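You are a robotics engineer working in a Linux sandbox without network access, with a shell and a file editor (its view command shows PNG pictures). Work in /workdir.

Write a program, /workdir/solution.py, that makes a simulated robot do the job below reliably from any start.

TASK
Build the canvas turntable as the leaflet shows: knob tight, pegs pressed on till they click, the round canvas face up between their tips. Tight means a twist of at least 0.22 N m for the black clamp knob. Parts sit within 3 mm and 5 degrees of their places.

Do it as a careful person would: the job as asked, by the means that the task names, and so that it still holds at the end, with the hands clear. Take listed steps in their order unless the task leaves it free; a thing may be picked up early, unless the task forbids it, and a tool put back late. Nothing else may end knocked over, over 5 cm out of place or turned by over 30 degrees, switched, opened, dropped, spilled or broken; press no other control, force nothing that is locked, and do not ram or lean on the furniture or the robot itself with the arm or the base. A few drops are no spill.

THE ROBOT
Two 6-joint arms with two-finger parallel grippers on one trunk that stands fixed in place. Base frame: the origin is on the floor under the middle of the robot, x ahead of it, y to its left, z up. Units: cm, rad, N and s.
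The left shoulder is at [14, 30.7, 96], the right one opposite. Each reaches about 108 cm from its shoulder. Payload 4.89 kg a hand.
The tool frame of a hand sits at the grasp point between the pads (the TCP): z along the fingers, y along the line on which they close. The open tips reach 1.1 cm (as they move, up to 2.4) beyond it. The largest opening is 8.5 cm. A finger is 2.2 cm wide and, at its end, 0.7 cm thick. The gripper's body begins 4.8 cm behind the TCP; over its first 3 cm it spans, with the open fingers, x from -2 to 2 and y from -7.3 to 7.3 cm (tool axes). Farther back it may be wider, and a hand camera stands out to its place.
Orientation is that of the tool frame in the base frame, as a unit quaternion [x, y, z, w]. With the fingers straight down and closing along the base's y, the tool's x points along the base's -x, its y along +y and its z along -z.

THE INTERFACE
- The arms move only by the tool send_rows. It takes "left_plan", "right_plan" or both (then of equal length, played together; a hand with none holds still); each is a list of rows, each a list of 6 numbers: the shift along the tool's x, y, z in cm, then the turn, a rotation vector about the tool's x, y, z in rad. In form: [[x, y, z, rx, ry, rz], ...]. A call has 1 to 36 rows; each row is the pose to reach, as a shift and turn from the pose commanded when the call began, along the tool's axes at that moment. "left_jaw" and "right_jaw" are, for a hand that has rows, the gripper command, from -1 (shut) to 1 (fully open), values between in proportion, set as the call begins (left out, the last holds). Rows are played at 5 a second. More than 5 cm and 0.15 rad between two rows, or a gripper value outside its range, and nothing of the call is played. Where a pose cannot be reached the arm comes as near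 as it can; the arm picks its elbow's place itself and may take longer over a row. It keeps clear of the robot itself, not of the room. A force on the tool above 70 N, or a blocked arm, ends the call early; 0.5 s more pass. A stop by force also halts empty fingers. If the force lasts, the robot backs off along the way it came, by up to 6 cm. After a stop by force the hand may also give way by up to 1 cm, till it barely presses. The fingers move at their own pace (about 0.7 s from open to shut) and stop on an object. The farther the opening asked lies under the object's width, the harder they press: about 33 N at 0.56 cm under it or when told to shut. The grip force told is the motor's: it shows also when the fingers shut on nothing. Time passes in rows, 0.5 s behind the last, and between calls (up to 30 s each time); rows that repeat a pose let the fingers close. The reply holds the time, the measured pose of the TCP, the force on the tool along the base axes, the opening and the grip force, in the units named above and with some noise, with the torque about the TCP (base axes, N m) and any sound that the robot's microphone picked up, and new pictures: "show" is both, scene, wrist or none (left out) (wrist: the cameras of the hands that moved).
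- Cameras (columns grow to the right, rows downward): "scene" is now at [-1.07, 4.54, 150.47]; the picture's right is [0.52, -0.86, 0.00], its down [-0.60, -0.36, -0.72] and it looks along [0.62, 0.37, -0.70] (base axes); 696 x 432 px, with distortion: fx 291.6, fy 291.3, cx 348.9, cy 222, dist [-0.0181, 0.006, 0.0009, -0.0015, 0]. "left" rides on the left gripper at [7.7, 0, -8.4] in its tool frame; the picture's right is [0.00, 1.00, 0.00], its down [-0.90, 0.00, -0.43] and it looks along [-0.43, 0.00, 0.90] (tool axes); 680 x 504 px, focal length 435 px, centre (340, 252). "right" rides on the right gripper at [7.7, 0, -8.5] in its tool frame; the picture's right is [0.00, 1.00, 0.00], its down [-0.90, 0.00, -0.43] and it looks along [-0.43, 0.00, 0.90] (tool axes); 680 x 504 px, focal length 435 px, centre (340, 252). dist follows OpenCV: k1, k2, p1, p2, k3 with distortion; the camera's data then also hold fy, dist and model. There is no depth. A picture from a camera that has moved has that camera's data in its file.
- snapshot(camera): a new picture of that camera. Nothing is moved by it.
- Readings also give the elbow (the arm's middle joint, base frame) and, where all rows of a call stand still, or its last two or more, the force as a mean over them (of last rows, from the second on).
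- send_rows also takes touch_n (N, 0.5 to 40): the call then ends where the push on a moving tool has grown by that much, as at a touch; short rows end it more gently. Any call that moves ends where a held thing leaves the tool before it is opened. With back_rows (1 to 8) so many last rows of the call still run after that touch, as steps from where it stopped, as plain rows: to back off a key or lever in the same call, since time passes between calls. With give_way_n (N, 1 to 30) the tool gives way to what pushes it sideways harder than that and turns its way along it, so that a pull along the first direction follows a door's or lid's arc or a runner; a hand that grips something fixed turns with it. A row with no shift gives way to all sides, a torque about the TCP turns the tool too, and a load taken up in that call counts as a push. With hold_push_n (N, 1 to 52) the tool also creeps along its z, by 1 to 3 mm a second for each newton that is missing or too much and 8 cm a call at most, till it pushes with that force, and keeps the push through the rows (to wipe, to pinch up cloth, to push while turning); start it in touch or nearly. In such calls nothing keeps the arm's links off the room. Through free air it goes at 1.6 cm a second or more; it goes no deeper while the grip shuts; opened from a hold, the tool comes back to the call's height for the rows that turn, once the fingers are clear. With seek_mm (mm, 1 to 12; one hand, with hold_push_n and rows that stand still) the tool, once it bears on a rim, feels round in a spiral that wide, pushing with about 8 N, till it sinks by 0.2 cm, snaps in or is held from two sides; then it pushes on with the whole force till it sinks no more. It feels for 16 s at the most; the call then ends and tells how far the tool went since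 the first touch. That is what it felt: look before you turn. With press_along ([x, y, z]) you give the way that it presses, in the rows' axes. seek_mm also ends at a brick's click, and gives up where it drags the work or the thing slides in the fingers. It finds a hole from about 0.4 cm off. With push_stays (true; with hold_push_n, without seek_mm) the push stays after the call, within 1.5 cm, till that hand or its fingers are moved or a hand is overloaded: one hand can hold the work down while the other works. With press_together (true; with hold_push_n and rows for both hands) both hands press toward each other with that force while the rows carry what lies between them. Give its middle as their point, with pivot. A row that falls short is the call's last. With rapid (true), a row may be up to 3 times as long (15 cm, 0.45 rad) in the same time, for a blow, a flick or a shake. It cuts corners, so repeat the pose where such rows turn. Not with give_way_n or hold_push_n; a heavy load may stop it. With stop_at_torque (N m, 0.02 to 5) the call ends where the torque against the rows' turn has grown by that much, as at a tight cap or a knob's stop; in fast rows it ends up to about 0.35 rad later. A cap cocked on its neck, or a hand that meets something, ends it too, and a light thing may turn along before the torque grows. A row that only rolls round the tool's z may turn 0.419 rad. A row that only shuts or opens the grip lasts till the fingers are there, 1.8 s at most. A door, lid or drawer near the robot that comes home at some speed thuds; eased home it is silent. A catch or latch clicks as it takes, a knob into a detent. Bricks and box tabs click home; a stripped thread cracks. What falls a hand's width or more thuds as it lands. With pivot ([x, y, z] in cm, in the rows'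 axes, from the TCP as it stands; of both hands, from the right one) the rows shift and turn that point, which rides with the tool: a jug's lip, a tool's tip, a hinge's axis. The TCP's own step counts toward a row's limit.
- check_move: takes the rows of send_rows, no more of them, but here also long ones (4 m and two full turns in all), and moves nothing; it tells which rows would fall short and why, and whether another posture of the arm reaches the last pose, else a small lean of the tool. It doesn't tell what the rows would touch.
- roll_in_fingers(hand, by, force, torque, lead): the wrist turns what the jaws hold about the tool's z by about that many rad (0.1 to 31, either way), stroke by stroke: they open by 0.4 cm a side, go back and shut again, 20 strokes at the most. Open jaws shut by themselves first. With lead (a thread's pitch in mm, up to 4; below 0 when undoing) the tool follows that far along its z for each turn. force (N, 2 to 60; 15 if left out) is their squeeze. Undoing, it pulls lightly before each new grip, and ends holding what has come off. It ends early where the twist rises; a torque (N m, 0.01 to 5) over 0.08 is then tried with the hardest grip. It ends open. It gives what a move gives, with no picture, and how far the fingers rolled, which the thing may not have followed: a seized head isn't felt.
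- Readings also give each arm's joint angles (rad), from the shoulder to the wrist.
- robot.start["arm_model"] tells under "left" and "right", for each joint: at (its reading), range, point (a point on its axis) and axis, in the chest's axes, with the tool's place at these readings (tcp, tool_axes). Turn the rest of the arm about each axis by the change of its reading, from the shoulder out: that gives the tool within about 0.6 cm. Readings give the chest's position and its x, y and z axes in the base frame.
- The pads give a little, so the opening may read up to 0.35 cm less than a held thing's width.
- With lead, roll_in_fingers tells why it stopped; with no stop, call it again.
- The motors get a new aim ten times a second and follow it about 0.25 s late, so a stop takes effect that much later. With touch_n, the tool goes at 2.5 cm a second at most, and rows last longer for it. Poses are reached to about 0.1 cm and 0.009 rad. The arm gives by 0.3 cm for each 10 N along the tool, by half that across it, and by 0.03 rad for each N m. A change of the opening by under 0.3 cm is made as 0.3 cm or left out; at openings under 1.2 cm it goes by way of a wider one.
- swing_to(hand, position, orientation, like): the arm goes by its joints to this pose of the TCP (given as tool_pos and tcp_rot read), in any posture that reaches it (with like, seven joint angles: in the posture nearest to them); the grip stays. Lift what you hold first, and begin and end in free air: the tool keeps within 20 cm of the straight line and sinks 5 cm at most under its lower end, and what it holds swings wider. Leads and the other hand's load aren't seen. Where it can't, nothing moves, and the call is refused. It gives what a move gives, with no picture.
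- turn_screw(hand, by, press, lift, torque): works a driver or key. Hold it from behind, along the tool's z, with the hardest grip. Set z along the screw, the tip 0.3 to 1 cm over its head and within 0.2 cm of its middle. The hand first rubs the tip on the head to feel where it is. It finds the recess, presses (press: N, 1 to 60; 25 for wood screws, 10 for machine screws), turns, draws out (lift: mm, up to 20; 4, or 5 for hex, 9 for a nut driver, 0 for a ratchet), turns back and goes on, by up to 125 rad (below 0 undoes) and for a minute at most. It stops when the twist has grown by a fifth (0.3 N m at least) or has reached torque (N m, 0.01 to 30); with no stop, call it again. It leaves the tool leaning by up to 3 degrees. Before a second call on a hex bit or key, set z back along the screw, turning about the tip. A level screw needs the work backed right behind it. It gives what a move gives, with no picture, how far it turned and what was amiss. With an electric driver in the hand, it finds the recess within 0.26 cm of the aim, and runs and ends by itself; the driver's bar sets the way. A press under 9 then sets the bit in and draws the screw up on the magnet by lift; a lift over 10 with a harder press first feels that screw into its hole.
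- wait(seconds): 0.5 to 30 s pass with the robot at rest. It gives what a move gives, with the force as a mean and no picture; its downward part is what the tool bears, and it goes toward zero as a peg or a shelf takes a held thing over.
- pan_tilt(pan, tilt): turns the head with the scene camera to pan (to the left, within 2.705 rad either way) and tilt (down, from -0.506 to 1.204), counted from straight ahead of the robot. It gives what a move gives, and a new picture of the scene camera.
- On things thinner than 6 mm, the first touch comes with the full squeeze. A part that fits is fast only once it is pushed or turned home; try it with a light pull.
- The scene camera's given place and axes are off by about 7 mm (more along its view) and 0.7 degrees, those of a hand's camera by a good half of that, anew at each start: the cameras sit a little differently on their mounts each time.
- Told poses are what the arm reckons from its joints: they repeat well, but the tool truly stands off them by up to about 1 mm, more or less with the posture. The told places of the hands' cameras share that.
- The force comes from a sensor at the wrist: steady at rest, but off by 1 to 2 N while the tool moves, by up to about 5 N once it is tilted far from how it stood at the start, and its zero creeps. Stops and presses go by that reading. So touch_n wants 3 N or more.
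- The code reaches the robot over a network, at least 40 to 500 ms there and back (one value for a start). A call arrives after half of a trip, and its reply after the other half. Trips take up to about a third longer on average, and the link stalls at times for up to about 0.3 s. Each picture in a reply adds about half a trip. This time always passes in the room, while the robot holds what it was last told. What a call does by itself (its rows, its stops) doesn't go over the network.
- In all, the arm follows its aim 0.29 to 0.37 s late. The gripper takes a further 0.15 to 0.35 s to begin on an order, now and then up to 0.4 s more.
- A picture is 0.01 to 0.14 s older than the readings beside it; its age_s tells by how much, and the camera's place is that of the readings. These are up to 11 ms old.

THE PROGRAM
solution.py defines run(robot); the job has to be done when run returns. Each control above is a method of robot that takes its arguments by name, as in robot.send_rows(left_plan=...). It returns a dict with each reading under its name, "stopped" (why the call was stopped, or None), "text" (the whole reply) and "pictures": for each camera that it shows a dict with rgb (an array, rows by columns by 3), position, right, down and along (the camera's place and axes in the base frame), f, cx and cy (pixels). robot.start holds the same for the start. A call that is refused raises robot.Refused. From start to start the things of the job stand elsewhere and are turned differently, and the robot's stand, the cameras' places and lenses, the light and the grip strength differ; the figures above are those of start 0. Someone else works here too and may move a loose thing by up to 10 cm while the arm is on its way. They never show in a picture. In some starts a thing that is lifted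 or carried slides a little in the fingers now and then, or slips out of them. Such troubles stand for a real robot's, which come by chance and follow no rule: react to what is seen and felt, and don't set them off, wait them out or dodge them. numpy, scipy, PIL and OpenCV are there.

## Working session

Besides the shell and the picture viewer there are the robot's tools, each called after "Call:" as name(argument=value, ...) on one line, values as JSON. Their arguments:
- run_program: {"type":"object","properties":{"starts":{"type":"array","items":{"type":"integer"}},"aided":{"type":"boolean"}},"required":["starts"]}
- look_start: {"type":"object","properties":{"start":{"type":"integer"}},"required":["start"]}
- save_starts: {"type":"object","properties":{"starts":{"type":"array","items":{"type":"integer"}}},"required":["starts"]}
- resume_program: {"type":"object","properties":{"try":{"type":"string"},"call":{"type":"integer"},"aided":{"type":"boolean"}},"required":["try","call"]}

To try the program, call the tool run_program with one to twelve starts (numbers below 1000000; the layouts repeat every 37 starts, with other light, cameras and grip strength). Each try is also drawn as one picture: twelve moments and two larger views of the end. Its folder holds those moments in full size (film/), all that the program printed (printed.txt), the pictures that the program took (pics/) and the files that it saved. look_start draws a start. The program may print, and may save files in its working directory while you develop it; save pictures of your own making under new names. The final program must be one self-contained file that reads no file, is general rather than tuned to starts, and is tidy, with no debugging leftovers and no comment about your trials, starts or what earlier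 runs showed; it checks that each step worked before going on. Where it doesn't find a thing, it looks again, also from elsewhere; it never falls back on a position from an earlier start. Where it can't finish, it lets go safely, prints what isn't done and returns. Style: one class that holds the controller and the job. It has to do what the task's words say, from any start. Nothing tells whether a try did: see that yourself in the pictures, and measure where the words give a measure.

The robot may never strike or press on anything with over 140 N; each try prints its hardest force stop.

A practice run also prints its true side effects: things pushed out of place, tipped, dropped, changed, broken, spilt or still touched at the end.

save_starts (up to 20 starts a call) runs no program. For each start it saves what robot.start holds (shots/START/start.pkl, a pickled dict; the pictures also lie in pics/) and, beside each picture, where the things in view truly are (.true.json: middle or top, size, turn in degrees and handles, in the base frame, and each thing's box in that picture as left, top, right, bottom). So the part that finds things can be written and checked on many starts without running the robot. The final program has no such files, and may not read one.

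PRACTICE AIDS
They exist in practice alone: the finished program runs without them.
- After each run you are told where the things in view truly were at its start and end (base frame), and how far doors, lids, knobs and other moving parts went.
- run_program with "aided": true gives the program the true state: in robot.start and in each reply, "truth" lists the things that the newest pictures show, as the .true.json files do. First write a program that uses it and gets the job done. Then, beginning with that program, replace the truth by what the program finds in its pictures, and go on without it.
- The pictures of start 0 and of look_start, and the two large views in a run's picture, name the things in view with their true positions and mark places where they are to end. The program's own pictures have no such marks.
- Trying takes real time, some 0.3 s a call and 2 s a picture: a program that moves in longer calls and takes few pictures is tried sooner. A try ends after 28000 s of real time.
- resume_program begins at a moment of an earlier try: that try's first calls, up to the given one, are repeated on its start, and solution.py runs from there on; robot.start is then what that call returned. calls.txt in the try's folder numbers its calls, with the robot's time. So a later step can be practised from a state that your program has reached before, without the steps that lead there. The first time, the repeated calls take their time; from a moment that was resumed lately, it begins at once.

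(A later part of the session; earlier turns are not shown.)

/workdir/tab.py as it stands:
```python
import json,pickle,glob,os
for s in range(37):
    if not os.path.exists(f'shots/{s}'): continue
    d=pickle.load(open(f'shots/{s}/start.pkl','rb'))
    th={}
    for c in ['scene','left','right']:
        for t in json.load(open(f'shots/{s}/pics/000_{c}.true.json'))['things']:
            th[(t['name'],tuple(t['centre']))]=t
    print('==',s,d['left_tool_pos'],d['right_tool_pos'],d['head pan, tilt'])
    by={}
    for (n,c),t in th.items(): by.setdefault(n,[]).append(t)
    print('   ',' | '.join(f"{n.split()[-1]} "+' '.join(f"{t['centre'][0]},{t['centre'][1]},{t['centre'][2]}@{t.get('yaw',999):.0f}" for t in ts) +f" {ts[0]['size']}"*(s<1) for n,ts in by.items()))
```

```bash
cd /workdir; sed -i "s/{ts\[0\]\['size'\]}/{ts[0].get('size')}/" tab.py; python3 tab.py | tail -n +11
```

```text
== 5 [42.75, 45.78, 102.41] [57.89, -46.77, 99.21] [0.867, 0.864]
    foot 62.0,51.9,77.2@-50 | bearing 72.1,32.3,75.4@-45 | platter 50.9,73.5,78.7@-25 | arm 34.9,66.2,76.6@-135 38.7,62.4,76.6@-135 42.5,58.6,76.6@45 | ring 77.6,26.7,75.5@-45 | canvas 87.7,35.0,79.7@-45 | knob 83.7,20.5,75.8@-45 | peg 67.4,26.4,77.2@-45 71.2,22.5,77.2@-45 75.0,18.7,77.2@-45 78.7,14.8,77.2@-45 | board 42.8,70.3,75.4@-45 | lid 83.4,-21.6,77.8@999 | cap 84.2,-22.3,77.8@47
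== 6 [30.95, 76.8, 106.41] [56.06, 0.2, 103.59] [0.733, 0.778]
    foot 61.7,54.9,77.2@-71 | washer 41.5,81.5,75.9@-45 | bearing 71.6,32.4,75.4@-41 | platter 50.9,73.5,78.7@-25 | arm 31.1,70.1,76.6@45 34.9,66.2,76.6@-135 38.7,62.4,76.6@-135 42.5,58.6,76.6@45 | ring 77.5,27.2,75.5@-41 | canvas 87.0,36.2,79.7@-41 | knob 84.0,21.5,75.8@-41 | peg 67.4,26.1,77.2@-41 71.4,22.6,77.2@-41 75.5,19.0,77.2@-41 79.5,15.5,77.2@-41 | board 42.8,70.3,75.4@-45
== 7 [34.17, 52.97, 108.06] [44.31, -43.26, 102.93] [0.66, 0.768]
    foot 64.4,55.0,77.2@-53 | washer 42.2,81.4,75.9@-40 | bearing 72.0,33.2,75.4@-43 | platter 52.2,74.2,78.7@-20 | arm 32.7,69.1,76.6@50 36.8,65.6,76.6@-130 40.9,62.1,76.6@-130 45.0,58.6,76.6@50 | ring 77.7,27.9,75.5@-43 | canvas 87.4,36.6,79.7@-43 | knob 84.1,22.0,75.8@-43 | peg 67.6,27.1,77.2@-43 71.5,23.4,77.2@-43 75.5,19.7,77.2@-43 79.5,16.1,77.2@-43 | board 44.3,70.3,75.4@-40
== 8 [30.87, 77.76, 99.35] [56.0, 2.6, 105.86] [0.632, 0.791]
    foot 66.2,49.7,77.2@-24 | washer 42.4,81.6,75.9@-46 | bearing 72.6,33.3,75.4@-46 | platter 51.8,73.6,78.7@-26 | arm 31.9,70.3,76.6@44 35.7,66.4,76.6@-136 39.4,62.6,76.6@-136 43.2,58.7,76.6@44 | ring 78.0,27.8,75.5@-46 | canvas 88.2,36.0,79.7@-46 | knob 84.1,21.5,75.8@-46 | peg 67.8,27.5,77.2@-46 71.6,23.6,77.2@-46 75.4,19.7,77.2@-46 79.2,15.9,77.2@-46 | board 43.6,70.4,75.4@-46
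== 9 [30.81, 78.22, 101.46] [46.88, 7.25, 105.42] [0.686, 0.784]
    foot 59.9,52.0,77.2@-27 | washer 41.5,81.5,75.9@-45 | bearing 72.1,33.3,75.4@-46 | platter 50.9,73.5,78.7@-25 | arm 31.1,70.1,76.6@45 34.9,66.2,76.6@-135 38.7,62.4,76.6@-135 42.5,58.6,76.6@45 | ring 77.5,27.7,75.5@-46 | canvas 87.7,35.8,79.7@-46 | knob 83.5,21.4,75.8@-46 | peg 67.3,27.5,77.2@-46 71.0,23.6,77.2@-46 74.7,19.7,77.2@-46 78.5,15.8,77.2@-46 | board 42.8,70.3,75.4@-45
== 10 [30.87, 77.82, 99.07] [46.6, 8.51, 106.83] [0.562, 0.777]
    foot 66.3,48.2,77.2@-68 | washer 41.5,81.5,75.9@-45 | bearing 71.4,32.0,75.4@-43 | platter 50.9,73.5,78.7@-25 | arm 31.1,70.1,76.6@45 34.9,66.2,76.6@-135 38.7,62.4,76.6@-135 42.5,58.6,76.6@45 | ring 77.1,26.6,75.5@-43 | canvas 86.9,35.3,79.7@-43 | knob 83.4,20.7,75.8@-43 | peg 66.9,25.9,77.2@-43 70.9,22.2,77.2@-43 74.8,18.5,77.2@-43 78.7,14.8,77.2@-43 | board 42.8,70.3,75.4@-45
== 11 [45.8, 47.48, 99.58] [47.03, 6.09, 101.41] [0.522, 0.791]
    foot 59.8,47.3,77.2@-40 | bearing 73.3,33.6,75.4@-50 | platter 52.6,73.2,78.7@-21 | arm 32.9,68.6,76.6@49 37.0,65.0,76.6@-131 41.0,61.4,76.6@-131 45.1,57.8,76.6@49 | ring 78.3,27.7,75.5@-50 | canvas 89.0,35.2,79.7@-50 | knob 84.0,21.1,75.8@-50 | peg 68.1,28.1,77.2@-50 71.6,24.0,77.2@-50 75.2,19.9,77.2@-50 78.7,15.8,77.2@-50 | board 44.6,69.6,75.4@-41
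== 12 [30.84, 77.55, 102.73] [38.25, 6.64, 108.8] [0.572, 0.785]
    foot 66.6,47.8,77.2@-56 | washer 43.6,80.6,75.9@-45 | bearing 71.0,31.2,75.4@-43 | platter 53.0,72.6,78.7@-25 | arm 33.1,69.2,76.6@45 36.9,65.3,76.6@-135 40.7,61.5,76.6@-135 44.5,57.7,76.6@45 | ring 76.6,25.9,75.5@-43 | canvas 86.4,34.5,79.7@-43 | knob 83.0,19.9,75.8@-43 | peg 66.5,25.1,77.2@-43 70.4,21.4,77.2@-43 74.3,17.7,77.2@-43 78.3,14.0,77.2@-43 | board 44.8,69.4,75.4@-45
== 13 [30.62, 79.13, 107.22] [55.48, 7.84, 99.73] [0.531, 0.785]
    foot 68.0,53.7,77.2@-52 | washer 41.5,81.5,75.9@-45 | bearing 72.1,33.5,75.4@-46 | platter 50.9,73.5,78.7@-25 | arm 31.1,70.1,76.6@45 34.9,66.2,76.6@-135 38.7,62.4,76.6@-135 42.5,58.6,76.6@45 | ring 77.5,27.9,75.5@-46 | canvas 87.7,36.0,79.7@-46 | knob 83.5,21.6,75.8@-46 | peg 67.3,27.7,77.2@-46 71.0,23.8,77.2@-46 74.8,19.9,77.2@-46 78.5,16.0,77.2@-46 | board 42.8,70.3,75.4@-45
== 14 [30.95, 77.17, 102.0] [56.04, 0.48, 107.94] [0.503, 0.782]
    foot 61.7,45.5,77.2@-40 | washer 43.5,80.3,75.9@-47 | bearing 73.5,34.6,75.4@-49 | platter 52.7,72.0,78.7@-27 | arm 32.7,69.2,76.6@43 36.4,65.3,76.6@-137 40.1,61.3,76.6@-137 43.8,57.4,76.6@43 | ring 78.6,28.6,75.5@-49 | canvas 89.3,36.2,79.7@-49 | knob 84.3,22.0,75.8@-49 | peg 68.4,29.0,77.2@-49 71.9,24.9,77.2@-49 75.4,20.8,77.2@-49 79.0,16.7,77.2@-49 | board 44.5,69.1,75.4@-47
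== 15 [30.89, 78.11, 103.27] [55.41, 8.41, 101.78] [0.712, 0.756]
    foot 59.0,47.5,77.2@-21 | washer 42.4,82.0,75.9@-42 | bearing 72.8,32.5,75.4@-45 | platter 52.1,74.5,78.7@-22 | arm 32.4,70.1,76.6@48 36.4,66.5,76.6@-132 40.4,62.8,76.6@-132 44.4,59.2,76.6@48 | ring 78.4,27.0,75.5@-45 | canvas 88.4,35.3,79.7@-45 | knob 84.5,20.8,75.8@-45 | peg 68.2,26.6,77.2@-45 72.0,22.8,77.2@-45 75.8,18.9,77.2@-45 79.6,15.1,77.2@-45 | board 44.1,70.9,75.4@-42
== 16 [30.96, 77.15, 104.49] [55.65, 6.32, 105.54] [0.6, 0.785]
    foot 64.1,49.0,77.2@-31 | washer 39.9,80.8,75.9@-37 | bearing 72.7,32.3,75.4@-48 | platter 50.4,74.3,78.7@-17 | arm 31.2,68.0,76.6@53 35.6,64.7,76.6@-127 39.9,61.5,76.6@-127 44.2,58.3,76.6@53 | ring 78.0,26.5,75.5@-48 | canvas 88.4,34.3,79.7@-48 | knob 83.8,20.0,75.8@-48 | peg 67.8,26.6,77.2@-48 71.4,22.6,77.2@-48 75.0,18.6,77.2@-48 78.6,14.6,77.2@-48 | board 42.8,70.0,75.4@-37
== 17 [42.84, 48.45, 107.39] [55.4, 8.58, 101.15] [0.677, 0.777]
    foot 58.7,47.3,77.2@-82 | bearing 73.2,33.0,75.4@-48 | platter 52.0,73.5,78.7@-25 | arm 32.1,70.1,76.6@45 35.9,66.3,76.6@-135 39.7,62.4,76.6@-135 43.5,58.6,76.6@45 | ring 78.4,27.2,75.5@-48 | canvas 88.8,35.1,79.7@-48 | knob 84.3,20.8,75.8@-48 | peg 68.2,27.2,77.2@-48 71.9,23.3,77.2@-48 75.5,19.3,77.2@-48 79.1,15.3,77.2@-48 | board 43.8,70.4,75.4@-45 | board 83.3,30.0,76.4@-48
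== 18 [31.0, 77.14, 106.33] [47.23, 4.37, 101.57] [0.719, 0.827]
    foot 65.1,48.4,77.2@-57 | washer 43.3,80.3,75.9@-46 | bearing 71.2,32.5,75.4@-47 | platter 52.5,72.2,78.7@-26 | arm 32.6,69.0,76.6@44 36.4,65.1,76.6@-136 40.1,61.2,76.6@-136 43.9,57.4,76.6@44 | ring 76.6,26.8,75.5@-47 | canvas 86.9,34.8,79.7@-47 | knob 82.5,20.4,75.8@-47 | peg 66.4,26.8,77.2@-47 70.0,22.8,77.2@-47 73.7,18.9,77.2@-47 77.4,14.9,77.2@-47 | board 44.4,69.1,75.4@-46
== 19 [40.98, 50.14, 99.5] [56.06, -0.06, 102.77] [0.649, 0.752]
    foot 63.0,51.3,77.2@-51 | bearing 74.1,34.1,75.4@-48 | platter 52.0,72.6,78.7@-19 | arm 32.6,67.0,76.6@51 36.8,63.6,76.6@-129 41.0,60.3,76.6@-129 45.2,56.9,76.6@51 | ring 79.3,28.3,75.5@-48 | canvas 89.8,36.1,79.7@-48 | knob 85.1,21.8,75.8@-48 | peg 69.1,28.5,77.2@-48 72.7,24.4,77.2@-48 76.3,20.4,77.2@-48 79.9,16.4,77.2@-48 | board 44.2,68.6,75.4@-39 | lid 83.4,-21.6,77.8@999
== 20 [30.81, 78.34, 100.02] [55.99, 2.8, 103.47] [0.564, 0.771]
    foot 60.2,54.5,77.2@-58 | washer 41.5,81.5,75.9@-45 | bearing 72.6,33.5,75.4@-47 | platter 50.9,73.5,78.7@-25 | arm 31.1,70.1,76.6@45 34.9,66.2,76.6@-135 38.7,62.4,76.6@-135 42.5,58.6,76.6@45 | ring 77.9,27.8,75.5@-47 | canvas 88.3,35.8,79.7@-47 | knob 83.8,21.4,75.8@-47 | peg 67.7,27.8,77.2@-47 71.4,23.8,77.2@-47 75.0,19.8,77.2@-47 78.7,15.9,77.2@-47 | board 42.8,70.3,75.4@-45
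== 21 [34.02, 51.36, 104.32] [56.0, 2.59, 103.32] [0.639, 0.745]
    foot 62.8,54.9,77.2@-79 | washer 41.5,81.5,75.9@-45 | bearing 73.8,33.8,75.4@-51 | platter 50.9,73.5,78.7@-25 | arm 31.1,70.1,76.6@45 34.9,66.2,76.6@-135 38.7,62.4,76.6@-135 42.5,58.6,76.6@45 | ring 78.8,27.8,75.5@-51 | canvas 89.6,35.1,79.7@-51 | knob 84.3,21.0,75.8@-51 | peg 68.6,28.3,77.2@-51 72.0,24.1,77.2@-51 75.5,20.0,77.2@-51 78.9,15.8,77.2@-51 | board 42.8,70.3,75.4@-45
== 22 [40.92, 50.13, 108.58] [47.13, 5.24, 106.79] [0.541, 0.785]
    foot 66.7,53.0,77.2@-49 | washer 41.1,80.6,75.9@-40 | bearing 72.4,33.2,75.4@-47 | platter 51.1,73.4,78.7@-20 | arm 31.6,68.4,76.6@50 35.7,64.9,76.6@-130 39.8,61.4,76.6@-130 44.0,57.9,76.6@50 | ring 77.7,27.4,75.5@-47 | canvas 88.1,35.4,79.7@-47 | knob 83.6,21.0,75.8@-47 | peg 67.5,27.4,77.2@-47 71.2,23.4,77.2@-47 74.9,19.5,77.2@-47 78.5,15.5,77.2@-47 | board 43.3,69.6,75.4@-40
== 23 [30.69, 78.88, 108.13] [46.55, 9.13, 98.67] [0.824, 0.679]
    foot 66.7,51.0,77.2@-67 | washer 42.3,80.8,75.9@-41 | bearing 72.5,33.5,75.4@-45 | platter 52.2,73.5,78.7@-21 | arm 32.7,68.7,76.6@49 36.7,65.2,76.6@-131 40.8,61.6,76.6@-131 44.8,58.1,76.6@49 | ring 78.0,27.9,75.5@-45 | canvas 88.1,36.2,79.7@-45 | knob 84.1,21.7,75.8@-45 | peg 67.8,27.6,77.2@-45 71.6,23.8,77.2@-45 75.4,19.9,77.2@-45 79.2,16.1,77.2@-45 | board 44.3,69.8,75.4@-41
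== 24 [30.7, 78.87, 105.51] [46.73, 7.94, 102.2] [0.681, 0.714]
    foot 66.5,46.9,77.2@-46 | washer 41.5,81.5,75.9@-45 | bearing 72.8,32.5,75.4@-45 | platter 50.9,73.5,78.7@-25 | arm 31.1,70.1,76.6@45 34.9,66.2,76.6@-135 38.7,62.4,76.6@-135 42.5,58.6,76.6@45 | ring 78.4,27.0,75.5@-45 | canvas 88.4,35.3,79.7@-45 | knob 84.5,20.8,75.8@-45 | peg 68.2,26.6,77.2@-45 72.0,22.8,77.2@-45 75.8,18.9,77.2@-45 79.6,15.1,77.2@-45 | board 42.8,70.3,75.4@-45
== 25 [42.59, 50.56, 107.29] [55.81, 4.71, 104.71] [0.552, 0.789]
    foot 61.5,46.1,77.2@-43 | washer 42.2,80.7,75.9@-41 | bearing 71.7,32.8,75.4@-45 | platter 52.2,73.5,78.7@-21 | arm 32.7,68.5,76.6@49 36.8,65.0,76.6@-131 40.8,61.5,76.6@-131 44.9,58.0,76.6@49 | ring 77.2,27.3,75.5@-45 | canvas 87.3,35.6,79.7@-45 | knob 83.3,21.1,75.8@-45 | peg 67.0,26.9,77.2@-45 70.8,23.0,77.2@-45 74.6,19.2,77.2@-45 78.5,15.4,77.2@-45 | board 44.3,69.7,75.4@-41
== 26 [42.4, 47.8, 101.15] [47.27, 4.31, 100.83] [0.667, 0.77]
    foot 64.4,47.1,77.2@-46 | bearing 71.8,32.1,75.4@-49 | platter 50.9,74.6,78.7@-22 | arm 31.2,70.1,76.6@48 35.2,66.5,76.6@-132 39.2,62.9,76.6@-132 43.3,59.3,76.6@48 | ring 76.9,26.2,75.5@-49 | canvas 87.5,33.9,79.7@-49 | knob 82.6,19.7,75.8@-49 | peg 66.7,26.5,77.2@-49 70.3,22.4,77.2@-49 73.8,18.3,77.2@-49 77.4,14.3,77.2@-49 | board 42.9,71.0,75.4@-42
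== 27 [31.04, 76.81, 99.27] [55.98, 2.11, 99.45] [0.592, 0.737]
    foot 61.1,53.8,77.2@-81 | washer 41.5,81.5,75.9@-45 | bearing 72.7,32.4,75.4@-44 | platter 50.9,73.5,78.7@-25 | arm 31.1,70.1,76.6@45 34.9,66.2,76.6@-135 38.7,62.4,76.6@-135 42.5,58.6,76.6@45 | ring 78.3,27.0,75.5@-44 | canvas 88.2,35.4,79.7@-44 | knob 84.5,20.9,75.8@-44 | peg 68.1,26.4,77.2@-44 72.0,22.6,77.2@-44 75.8,18.9,77.2@-44 79.7,15.1,77.2@-44 | board 42.8,70.3,75.4@-45
== 28 [42.25, 45.65, 99.02] [47.05, 5.48, 107.11] [0.656, 0.761]
    foot 63.0,53.5,77.2@-36 | bearing 74.4,33.9,75.4@-49 | platter 51.2,73.3,78.7@-23 | arm 35.4,65.4,76.6@-133 39.4,61.7,76.6@-133 43.3,58.1,76.6@47 | ring 79.5,28.0,75.5@-49 | canvas 90.2,35.6,79.7@-49 | knob 85.2,21.4,75.8@-49 | peg 69.4,28.3,77.2@-49 72.9,24.2,77.2@-49 76.4,20.2,77.2@-49 80.0,16.1,77.2@-49 | board 43.2,69.8,75.4@-43
== 29 [41.42, 49.65, 105.26] [44.35, -43.19, 102.17] [0.586, 0.78]
    foot 57.6,51.3,77.2@-34 | bearing 70.9,32.0,75.4@-43 | platter 50.9,73.5,78.7@-25 | arm 31.1,70.1,76.6@45 34.9,66.2,76.6@-135 38.7,62.4,76.6@-135 42.5,58.6,76.6@45 | ring 76.6,26.7,75.5@-43 | canvas 86.3,35.5,79.7@-43 | knob 83.0,20.8,75.8@-43 | peg 66.5,25.9,77.2@-43 70.4,22.2,77.2@-43 74.4,18.6,77.2@-43 78.3,14.9,77.2@-43 | board 42.8,70.3,75.4@-45
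== 30 [30.81, 78.22, 106.32] [47.23, 5.02, 99.38] [0.735, 0.714]
    foot 59.8,49.8,77.2@-58 | washer 41.2,81.4,75.9@-43 | bearing 73.8,33.3,75.4@-51 | platter 50.8,73.7,78.7@-23 | arm 31.1,69.6,76.6@47 35.1,65.9,76.6@-133 39.0,62.2,76.6@-133 43.0,58.5,76.6@47 | ring 78.7,27.3,75.5@-51 | canvas 89.5,34.6,79.7@-51 | knob 84.2,20.5,75.8@-51 | peg 68.5,27.8,77.2@-51 72.0,23.7,77.2@-51 75.4,19.5,77.2@-51 78.8,15.3,77.2@-51 | board 42.8,70.3,75.4@-43
== 31 [36.32, 48.79, 106.68] [56.04, 0.11, 105.04] [0.546, 0.77]
    foot 66.2,47.8,77.2@-49 | washer 42.8,81.2,75.9@-44 | bearing 73.6,32.9,75.4@-50 | platter 52.4,73.5,78.7@-24 | arm 32.6,69.5,76.6@46 36.5,65.8,76.6@-134 40.4,62.1,76.6@-134 44.3,58.4,76.6@46 | ring 78.6,27.0,75.5@-50 | canvas 89.4,34.4,79.7@-50 | knob 84.2,20.3,75.8@-50 | peg 68.5,27.4,77.2@-50 71.9,23.3,77.2@-50 75.4,19.2,77.2@-50 78.9,15.0,77.2@-50 | board 44.3,70.1,75.4@-44
== 32 [33.16, 50.04, 109.25] [56.0, 0.4, 103.0] [0.614, 0.78]
    foot 59.6,54.1,77.2@-36 | washer 41.5,81.5,75.9@-45 | bearing 71.4,32.3,75.4@-45 | platter 50.9,73.5,78.7@-25 | arm 31.0,70.1,76.6@45 34.9,66.3,76.6@-135 38.7,62.4,76.6@-135 42.5,58.6,76.6@45 | ring 76.9,26.8,75.5@-45 | canvas 87.0,35.2,79.7@-45 | knob 83.1,20.7,75.8@-45 | peg 66.8,26.4,77.2@-45 70.6,22.6,77.2@-45 74.4,18.8,77.2@-45 78.2,15.0,77.2@-45 | board 42.8,70.4,75.4@-45
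== 33 [44.32, 47.08, 104.1] [55.74, 6.24, 105.63] [0.609, 0.747]
    foot 66.0,55.2,77.2@-66 | bearing 71.6,32.2,75.4@-47 | platter 52.0,73.7,78.7@-22 | arm 32.3,69.1,76.6@48 36.4,65.5,76.6@-132 40.4,61.9,76.6@-132 44.4,58.3,76.6@48 | ring 76.9,26.5,75.5@-47 | canvas 87.2,34.6,79.7@-47 | knob 82.9,20.2,75.8@-47 | peg 66.7,26.4,77.2@-47 70.4,22.5,77.2@-47 74.1,18.5,77.2@-47 77.9,14.6,77.2@-47 | board 44.0,70.0,75.4@-42
== 34 [43.62, 47.73, 105.11] [56.03, 1.93, 101.13] [0.658, 0.761]
    foot 63.8,51.0,77.2@-45 | bearing 71.5,32.2,75.4@-42 | platter 51.6,74.1,78.7@-19 | arm 32.2,68.6,76.6@51 36.4,65.2,76.6@-129 40.6,61.8,76.6@-129 44.8,58.4,76.6@51 | ring 77.3,26.9,75.5@-42 | canvas 86.9,35.8,79.7@-42 | knob 83.8,21.1,75.8@-42 | peg 67.2,26.0,77.2@-42 71.2,22.4,77.2@-42 75.2,18.8,77.2@-42 79.2,15.1,77.2@-42 | board 43.9,70.1,75.4@-39 | lid 83.4,-21.6,77.8@999
== 35 [30.86, 77.83, 107.33] [47.11, 6.03, 105.76] [0.621, 0.777]
    foot 65.9,48.7,77.2@-15 | washer 43.1,81.0,75.9@-41 | bearing 72.7,33.2,75.4@-45 | platter 53.0,73.6,78.7@-21 | arm 33.4,68.9,76.6@49 37.4,65.4,76.6@-131 41.5,61.8,76.6@-131 45.5,58.2,76.6@49 | ring 78.2,27.7,75.5@-45 | canvas 88.2,36.1,79.7@-45 | knob 84.4,21.6,75.8@-45 | peg 68.0,27.2,77.2@-45 71.9,23.4,77.2@-45 75.7,19.6,77.2@-45 79.6,15.8,77.2@-45 | board 45.1,69.9,75.4@-41
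== 36 [41.48, 46.37, 104.66] [55.95, 3.07, 102.54] [0.649, 0.78]
    foot 64.1,52.2,77.2@-47 | bearing 71.8,32.8,75.4@-40 | platter 50.9,73.5,78.7@-25 | arm 31.1,70.1,76.6@45 34.9,66.2,76.6@-135 38.7,62.4,76.6@-135 42.5,58.6,76.6@45 | ring 77.7,27.8,75.5@-40 | canvas 87.0,36.9,79.7@-40 | knob 84.3,22.1,75.8@-40 | peg 67.6,26.5,77.2@-40 71.7,23.0,77.2@-40 75.8,19.5,77.2@-40 79.9,16.0,77.2@-40 | board 42.8,70.3,75.4@-45 | lid 83.4,-21.6,77.8@999
```

```bash
cd /workdir; python3 -c "
import cv2,numpy as np,pickle
ims=[]
for s in [1,3,13,23]:
    d=pickle.load(open(f'shots/{s}/start.pkl','rb'))
    im=d['pictures']['scene']['rgb'][...,::-1]
    ims.append(im)
cv2.imwrite('v.png',np.vstack([np.hstack(ims[:2]),np.hstack(ims[2:])]))
cv2.imwrite('v2.png',cv2.resize(ims[2][90:270,250:470],None,fx=5,fy=5,interpolation=cv2.INTER_CUBIC))
"
```

```text
(no output)
```

View /workdir/v.png

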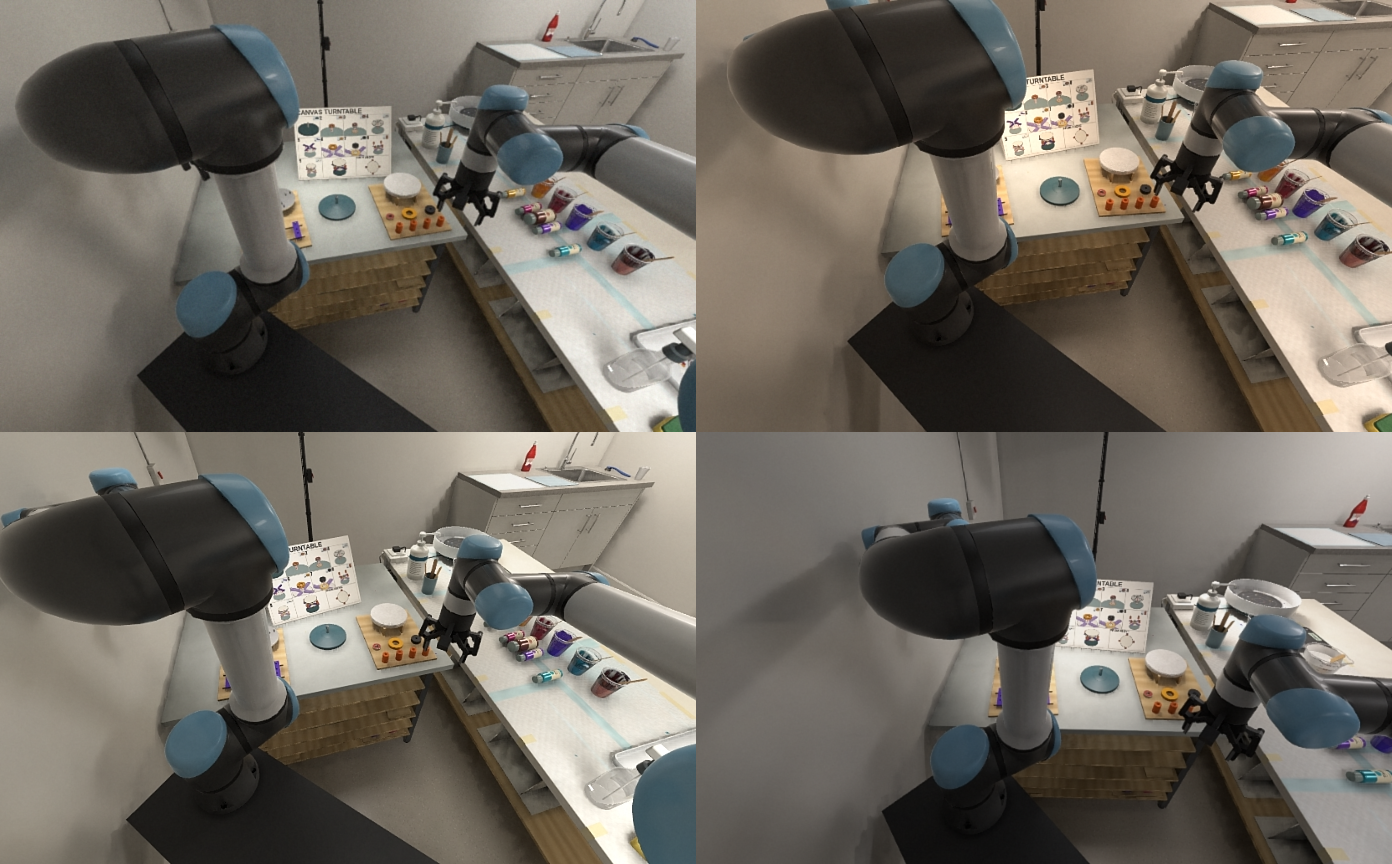

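View /workdir/v2.png

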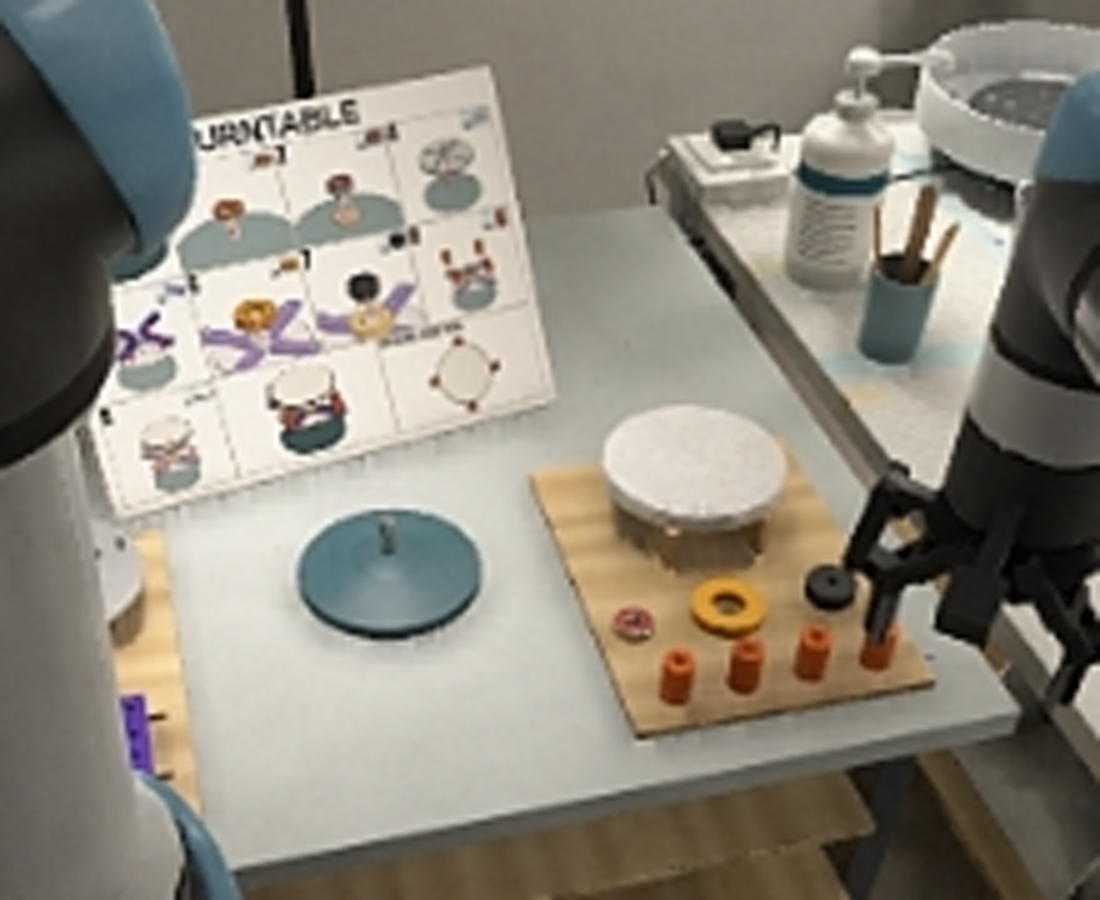

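```bash
mkdir -p /workdir/dev; cd /workdir; cat > dev/base.py <<'E'
import numpy as np, cv2, pickle
from scipy.spatial.transform import Rotation as Rot

def down(yaw, tilt=0.0):
    """fingers down, camera looking along heading yaw; tilt lifts the fingers toward the heading"""
    R0 = np.diag([-1., 1., -1.])
    return Rot.from_euler('z', yaw).as_matrix() @ Rot.from_euler('y', -tilt).as_matrix() @ R0

class B:
    def __init__(s, robot):
        s.r = robot; s.last = robot.start
        s.P = {h: np.array(robot.start[h+'_tool_pos'], float) for h in ('left','right')}
        s.R = {h: Rot.from_quat(robot.start[h+'_tcp_rot']).as_matrix() for h in ('left','right')}
        s.log = []
    def pose(s, h='left'):
        return np.array(s.last[h+'_tool_pos'], float), Rot.from_quat(s.last[h+'_tcp_rot']).as_matrix()
    def go(s, p=None, R=None, h='left', step=4.0, rstep=0.12, jaw=None, hold=0, **kw):
        p0, R0 = s.P[h], s.R[h]
        p = p0 if p is None else np.array(p, float); R = R0 if R is None else R
        d = R0.T @ (p - p0); w = Rot.from_matrix(R0.T @ R).as_rotvec()
        n = int(max(1, np.ceil(np.linalg.norm(d)/step), np.ceil(np.linalg.norm(w)/rstep)))
        if n + hold > 36:
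            s.go((p0+p)/2, R0 @ Rot.from_rotvec(w/2).as_matrix(), h, step, rstep, jaw)
            return s.go(p, R, h, step, rstep, jaw, hold, **kw)
        rows = [list(map(float, np.r_[d, w]*min(i, n)/n)) for i in range(1, n+hold+1)]
        a = {h+'_plan': rows}
        if jaw is not None: a[h+'_jaw'] = jaw
        s.last = s.r.send_rows(**a, **kw)
        if s.last['stopped']:
            print('stopped:', s.last['stopped'])
            s.P[h], s.R[h] = s.pose(h)
        else:
            s.P[h], s.R[h] = p, R
        return s.last
    def snap(s, name, cam='left'):
        r = s.r.snapshot(camera=cam)
        pic = r['pictures'][cam]
        s.log.append(dict(name=name, pic=pic, truth=r.get('truth'), read={k:v for k,v in s.last.items() if k not in ('pictures','truth')}))
        pickle.dump(s.log, open('log.pkl','wb'))
        return pic
    def look(s, name, target, yaw, pitch, dist):
        """camera axis through target; pitch from vertical"""
        R = down(yaw, pitch - np.arctan2(.4312, .9023))
        al = R @ np.array([-.4312, 0, .9023])
        p = np.array(target) - al*dist - R @ np.array([7.7, 0, -8.4])
        s.go(p, R, hold=1)
        print(name, np.round(p,1), s.last['left_tool_pos'], s.last['left_joint angles'])
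        return s.snap(name)
E
cat > dev/e1.py <<'E'
def run(robot):
    b = B(robot); r = np.radians
    print(b.go([45,50,110], down(r(30)))['text'])
    b.look('leaf', [80,68,88], r(45), r(60), 42)
    b.look('leaf2', [80,68,88], r(45), r(60), 30)
    b.go([55,50,110], down(r(45)))
    b.look('foot', [68.9,50.5,77], r(20), r(30), 25)
    b.go([55,50,105], down(r(45)))
    b.look('armboard', [43,70,76], r(50), r(25.5), 36)
    b.look('platter', [51.4,74.6,78], r(50), r(25.5), 24)
    b.go([55,50,105], down(r(0)))
    b.look('board2', [79,27,76], r(0), r(25.5), 36)
    print(robot.snapshot(camera='scene')['text'])
E
cat dev/base.py dev/e1.py > solution.py
```

```text
(no output)
```

Call:
run_program(starts=[0], aided=true)

```text
start 0: the program ran to its end; ended at 28 s after 17 calls; force stops 0; side effects: none; picture: runs/004_start0/film.png
truly, at the start (base frame, cm): turntable foot middle [68.9, 50.5, 77.2], turned -70.0 degrees; bronze thrust washer middle [40.9, 81.1, 75.9], turned -36.0 degrees; ball bearing middle [72.8, 32.5, 75.4], turned -45.0 degrees; aluminium platter middle [51.4, 74.6, 78.7], turned -16.0 degrees; purple turntable arm middle [32.2, 68.3, 76.6], turned 54.0 degrees; purple turntable arm middle [36.6, 65.0, 76.6], turned -126.0 degrees; purple turntable arm middle [40.9, 61.8, 76.6], turned -126.0 degrees; purple turntable arm middle [45.3, 58.6, 76.6], turned 54.0 degrees; yellow clamp ring middle [78.4, 27.0, 75.5], turned -45.0 degrees; round blank canvas middle [88.4, 35.3, 79.7], turned -45.0 degrees; black clamp knob middle [84.5, 20.8, 75.8], turned -45.0 degrees; orange canvas peg middle [68.2, 26.6, 77.2], turned -45.0 degrees; orange canvas peg middle [72.0, 22.8, 77.2], turned -45.0 degrees; orange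 canvas peg middle [75.8, 18.9, 77.2], turned -45.0 degrees; orange canvas peg middle [79.6, 15.1, 77.2], turned -45.0 degrees; arm board middle [43.8, 70.3, 75.4], turned -36.0 degrees
truly, at the end (base frame, cm): turntable foot middle [68.9, 50.5, 77.2], turned -70.0 degrees; bronze thrust washer middle [40.9, 81.1, 75.9], turned -36.0 degrees; ball bearing middle [72.8, 32.5, 75.4], turned -45.0 degrees; purple turntable arm middle [32.2, 68.3, 76.6], turned 54.0 degrees; yellow clamp ring middle [78.4, 27.0, 75.5], turned -45.0 degrees; round blank canvas middle [88.4, 35.3, 79.7], turned -45.0 degrees; black clamp knob middle [84.5, 20.8, 75.8], turned -45.0 degrees; orange canvas peg middle [68.2, 26.6, 77.2], turned -45.0 degrees; orange canvas peg middle [72.0, 22.8, 77.2], turned -45.0 degrees; orange canvas peg middle [75.8, 18.9, 77.2], turned -45.0 degrees; orange canvas peg middle [79.6, 15.1, 77.2], turned -45.0 degrees; canvas board middle [83.1, 30.0, 76.4], turned -45.0 degrees
clock: 1.9
left_tool_pos: [45.06, 50.02, 109.92]
left_tcp_rot: [-0.261, 0.965, -0.002, -0.001]
left_ft_force: [0.0, -0.5, -0.5]
left_moment: [0.06, -0.02, 0.01]
left_opening: 8.51
left_grasp_force: 0.1
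left_joint angles: [-0.548, -0.274, 0.0, 1.915, 1.635, 1.567, -0.021]
left_elbow: [-3.49, 35.4, 136.89]
right_tool_pos: [47.12, 5.47, 106.77]
right_tcp_rot: [0.0, 1.0, 0.0, 0.0]
right_ft_force: [-0.2, 0.2, -0.3]
right_moment: [-0.03, -0.02, 0.0]
right_opening: 8.51
right_grasp_force: 0.0
right_joint angles: [0.642, 0.3, 0.0, 1.414, 1.714, 1.573, 0.644]
right_elbow: [15.6, -33.9, 136.61]
left joints allow a turn about the tool's z of: [2.967, -2.967]
chest position: [0.01, 0.0, 95.98]
chest axes: [[1.0, 0.0, 0.0], [0.0, 1.0, 0.0], [0.0, 0.0, 1.0]]
head pan, tilt: [0.543, 0.768]
leaf [ 62.1  50.1 106.4] [62.08, 50.13, 106.44] [-0.26, 0.014, 0.0, 2.012, 2.562, 1.855, 0.447]
leaf2 [ 69.5  57.5 100.4] [69.48, 57.56, 100.41] [-0.36, 0.272, 0.0, 1.892, 2.721, 1.803, 0.358]
foot [65.  49.1 90.9] [64.97, 49.1, 90.83] [-0.347, 0.326, 0.0, 1.845, 2.25, 1.569, 0.002]
armboard [ 38.   64.  100.1] [37.91, 64.03, 100.04] [-0.956, -0.251, 0.0, 2.157, 1.904, 1.571, -0.084]
platter [49.7 72.6 91.3] [49.64, 72.63, 91.23] [-0.866, 0.22, 0.0, 1.946, 2.162, 1.573, 0.007]
board2 [ 71.2  27.  100.1] [71.2, 26.99, 100.06] [0.026, 0.431, 0.0, 1.407, 1.838, 1.574, 0.024]
taken
```

```bash
cd /workdir; ls -R runs/004_start0; cat runs/004_start0/calls.txt
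```

```text
runs/004_start0:
calls.txt
film
film.png
log.pkl
pics
printed.txt
solution.py

runs/004_start0/film:
00_0s.png
01_7s.png
02_7s.png
03_12s.png
04_12s.png
05_17s.png
06_17s.png
07_24s.png
08_24s.png
09_28s.png
10_28s.png
11_28s.png

runs/004_start0/pics:
000_left.json
000_left.png
000_right.json
000_right.png
000_scene.json
000_scene.png
003_left.json
003_left.png
006_left.json
006_left.png
010_left.json
010_left.png
014_left.json
014_left.png
016_left.json
016_left.png
020_left.json
020_left.png
021_scene.json
021_scene.png
1 1.9 s send_rows
2 4.3 s send_rows
3 4.7 s snapshot
4 7.0 s send_rows
5 7.5 s snapshot
6 10.0 s send_rows
7 12.4 s send_rows
8 12.8 s snapshot
9 15.1 s send_rows
10 17.5 s send_rows
11 17.9 s snapshot
12 20.4 s send_rows
13 20.8 s snapshot
14 23.6 s send_rows
15 26.5 s send_rows
16 26.9 s snapshot
17 27.5 s snapshot
```

View /workdir/runs/004_start0/pics/003_left.png

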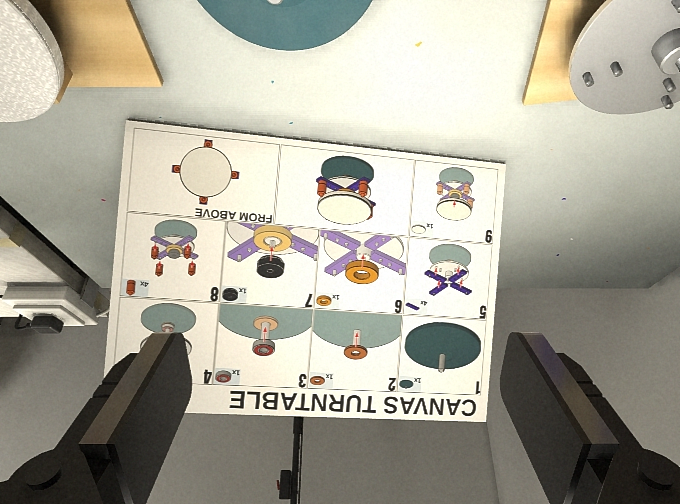

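View /workdir/runs/004_start0/pics/006_left.png

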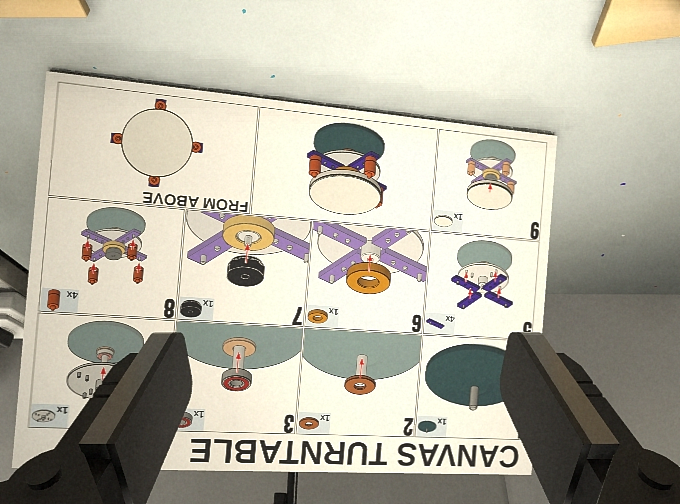

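View /workdir/runs/004_start0/film.png

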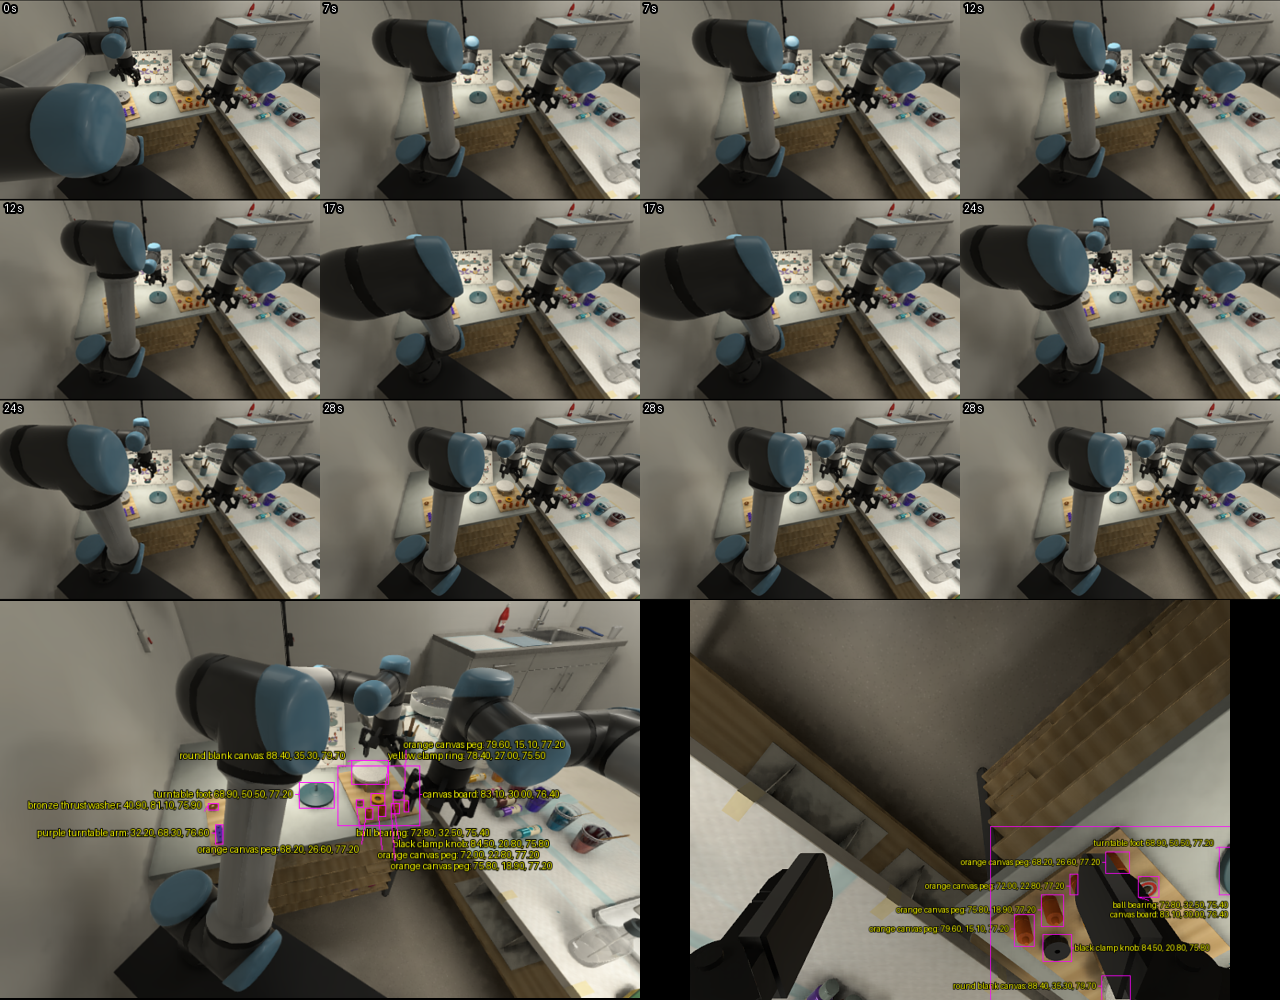

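```bash
cd /workdir; python3 -c "
import cv2,numpy as np
im=cv2.imread('runs/004_start0/pics/006_left.png')[::-1,::-1]
cv2.imwrite('v.png',cv2.resize(im[20:440,120:680],None,fx=3,fy=3,interpolation=cv2.INTER_LANCZOS4))
ims=[cv2.imread(f'runs/004_start0/pics/{n}_left.png') for n in ['010','014','016','020']]
cv2.imwrite('v2.png',np.vstack([np.hstack(ims[:2]),np.hstack(ims[2:])]))
"
```

```text
(no output)
```

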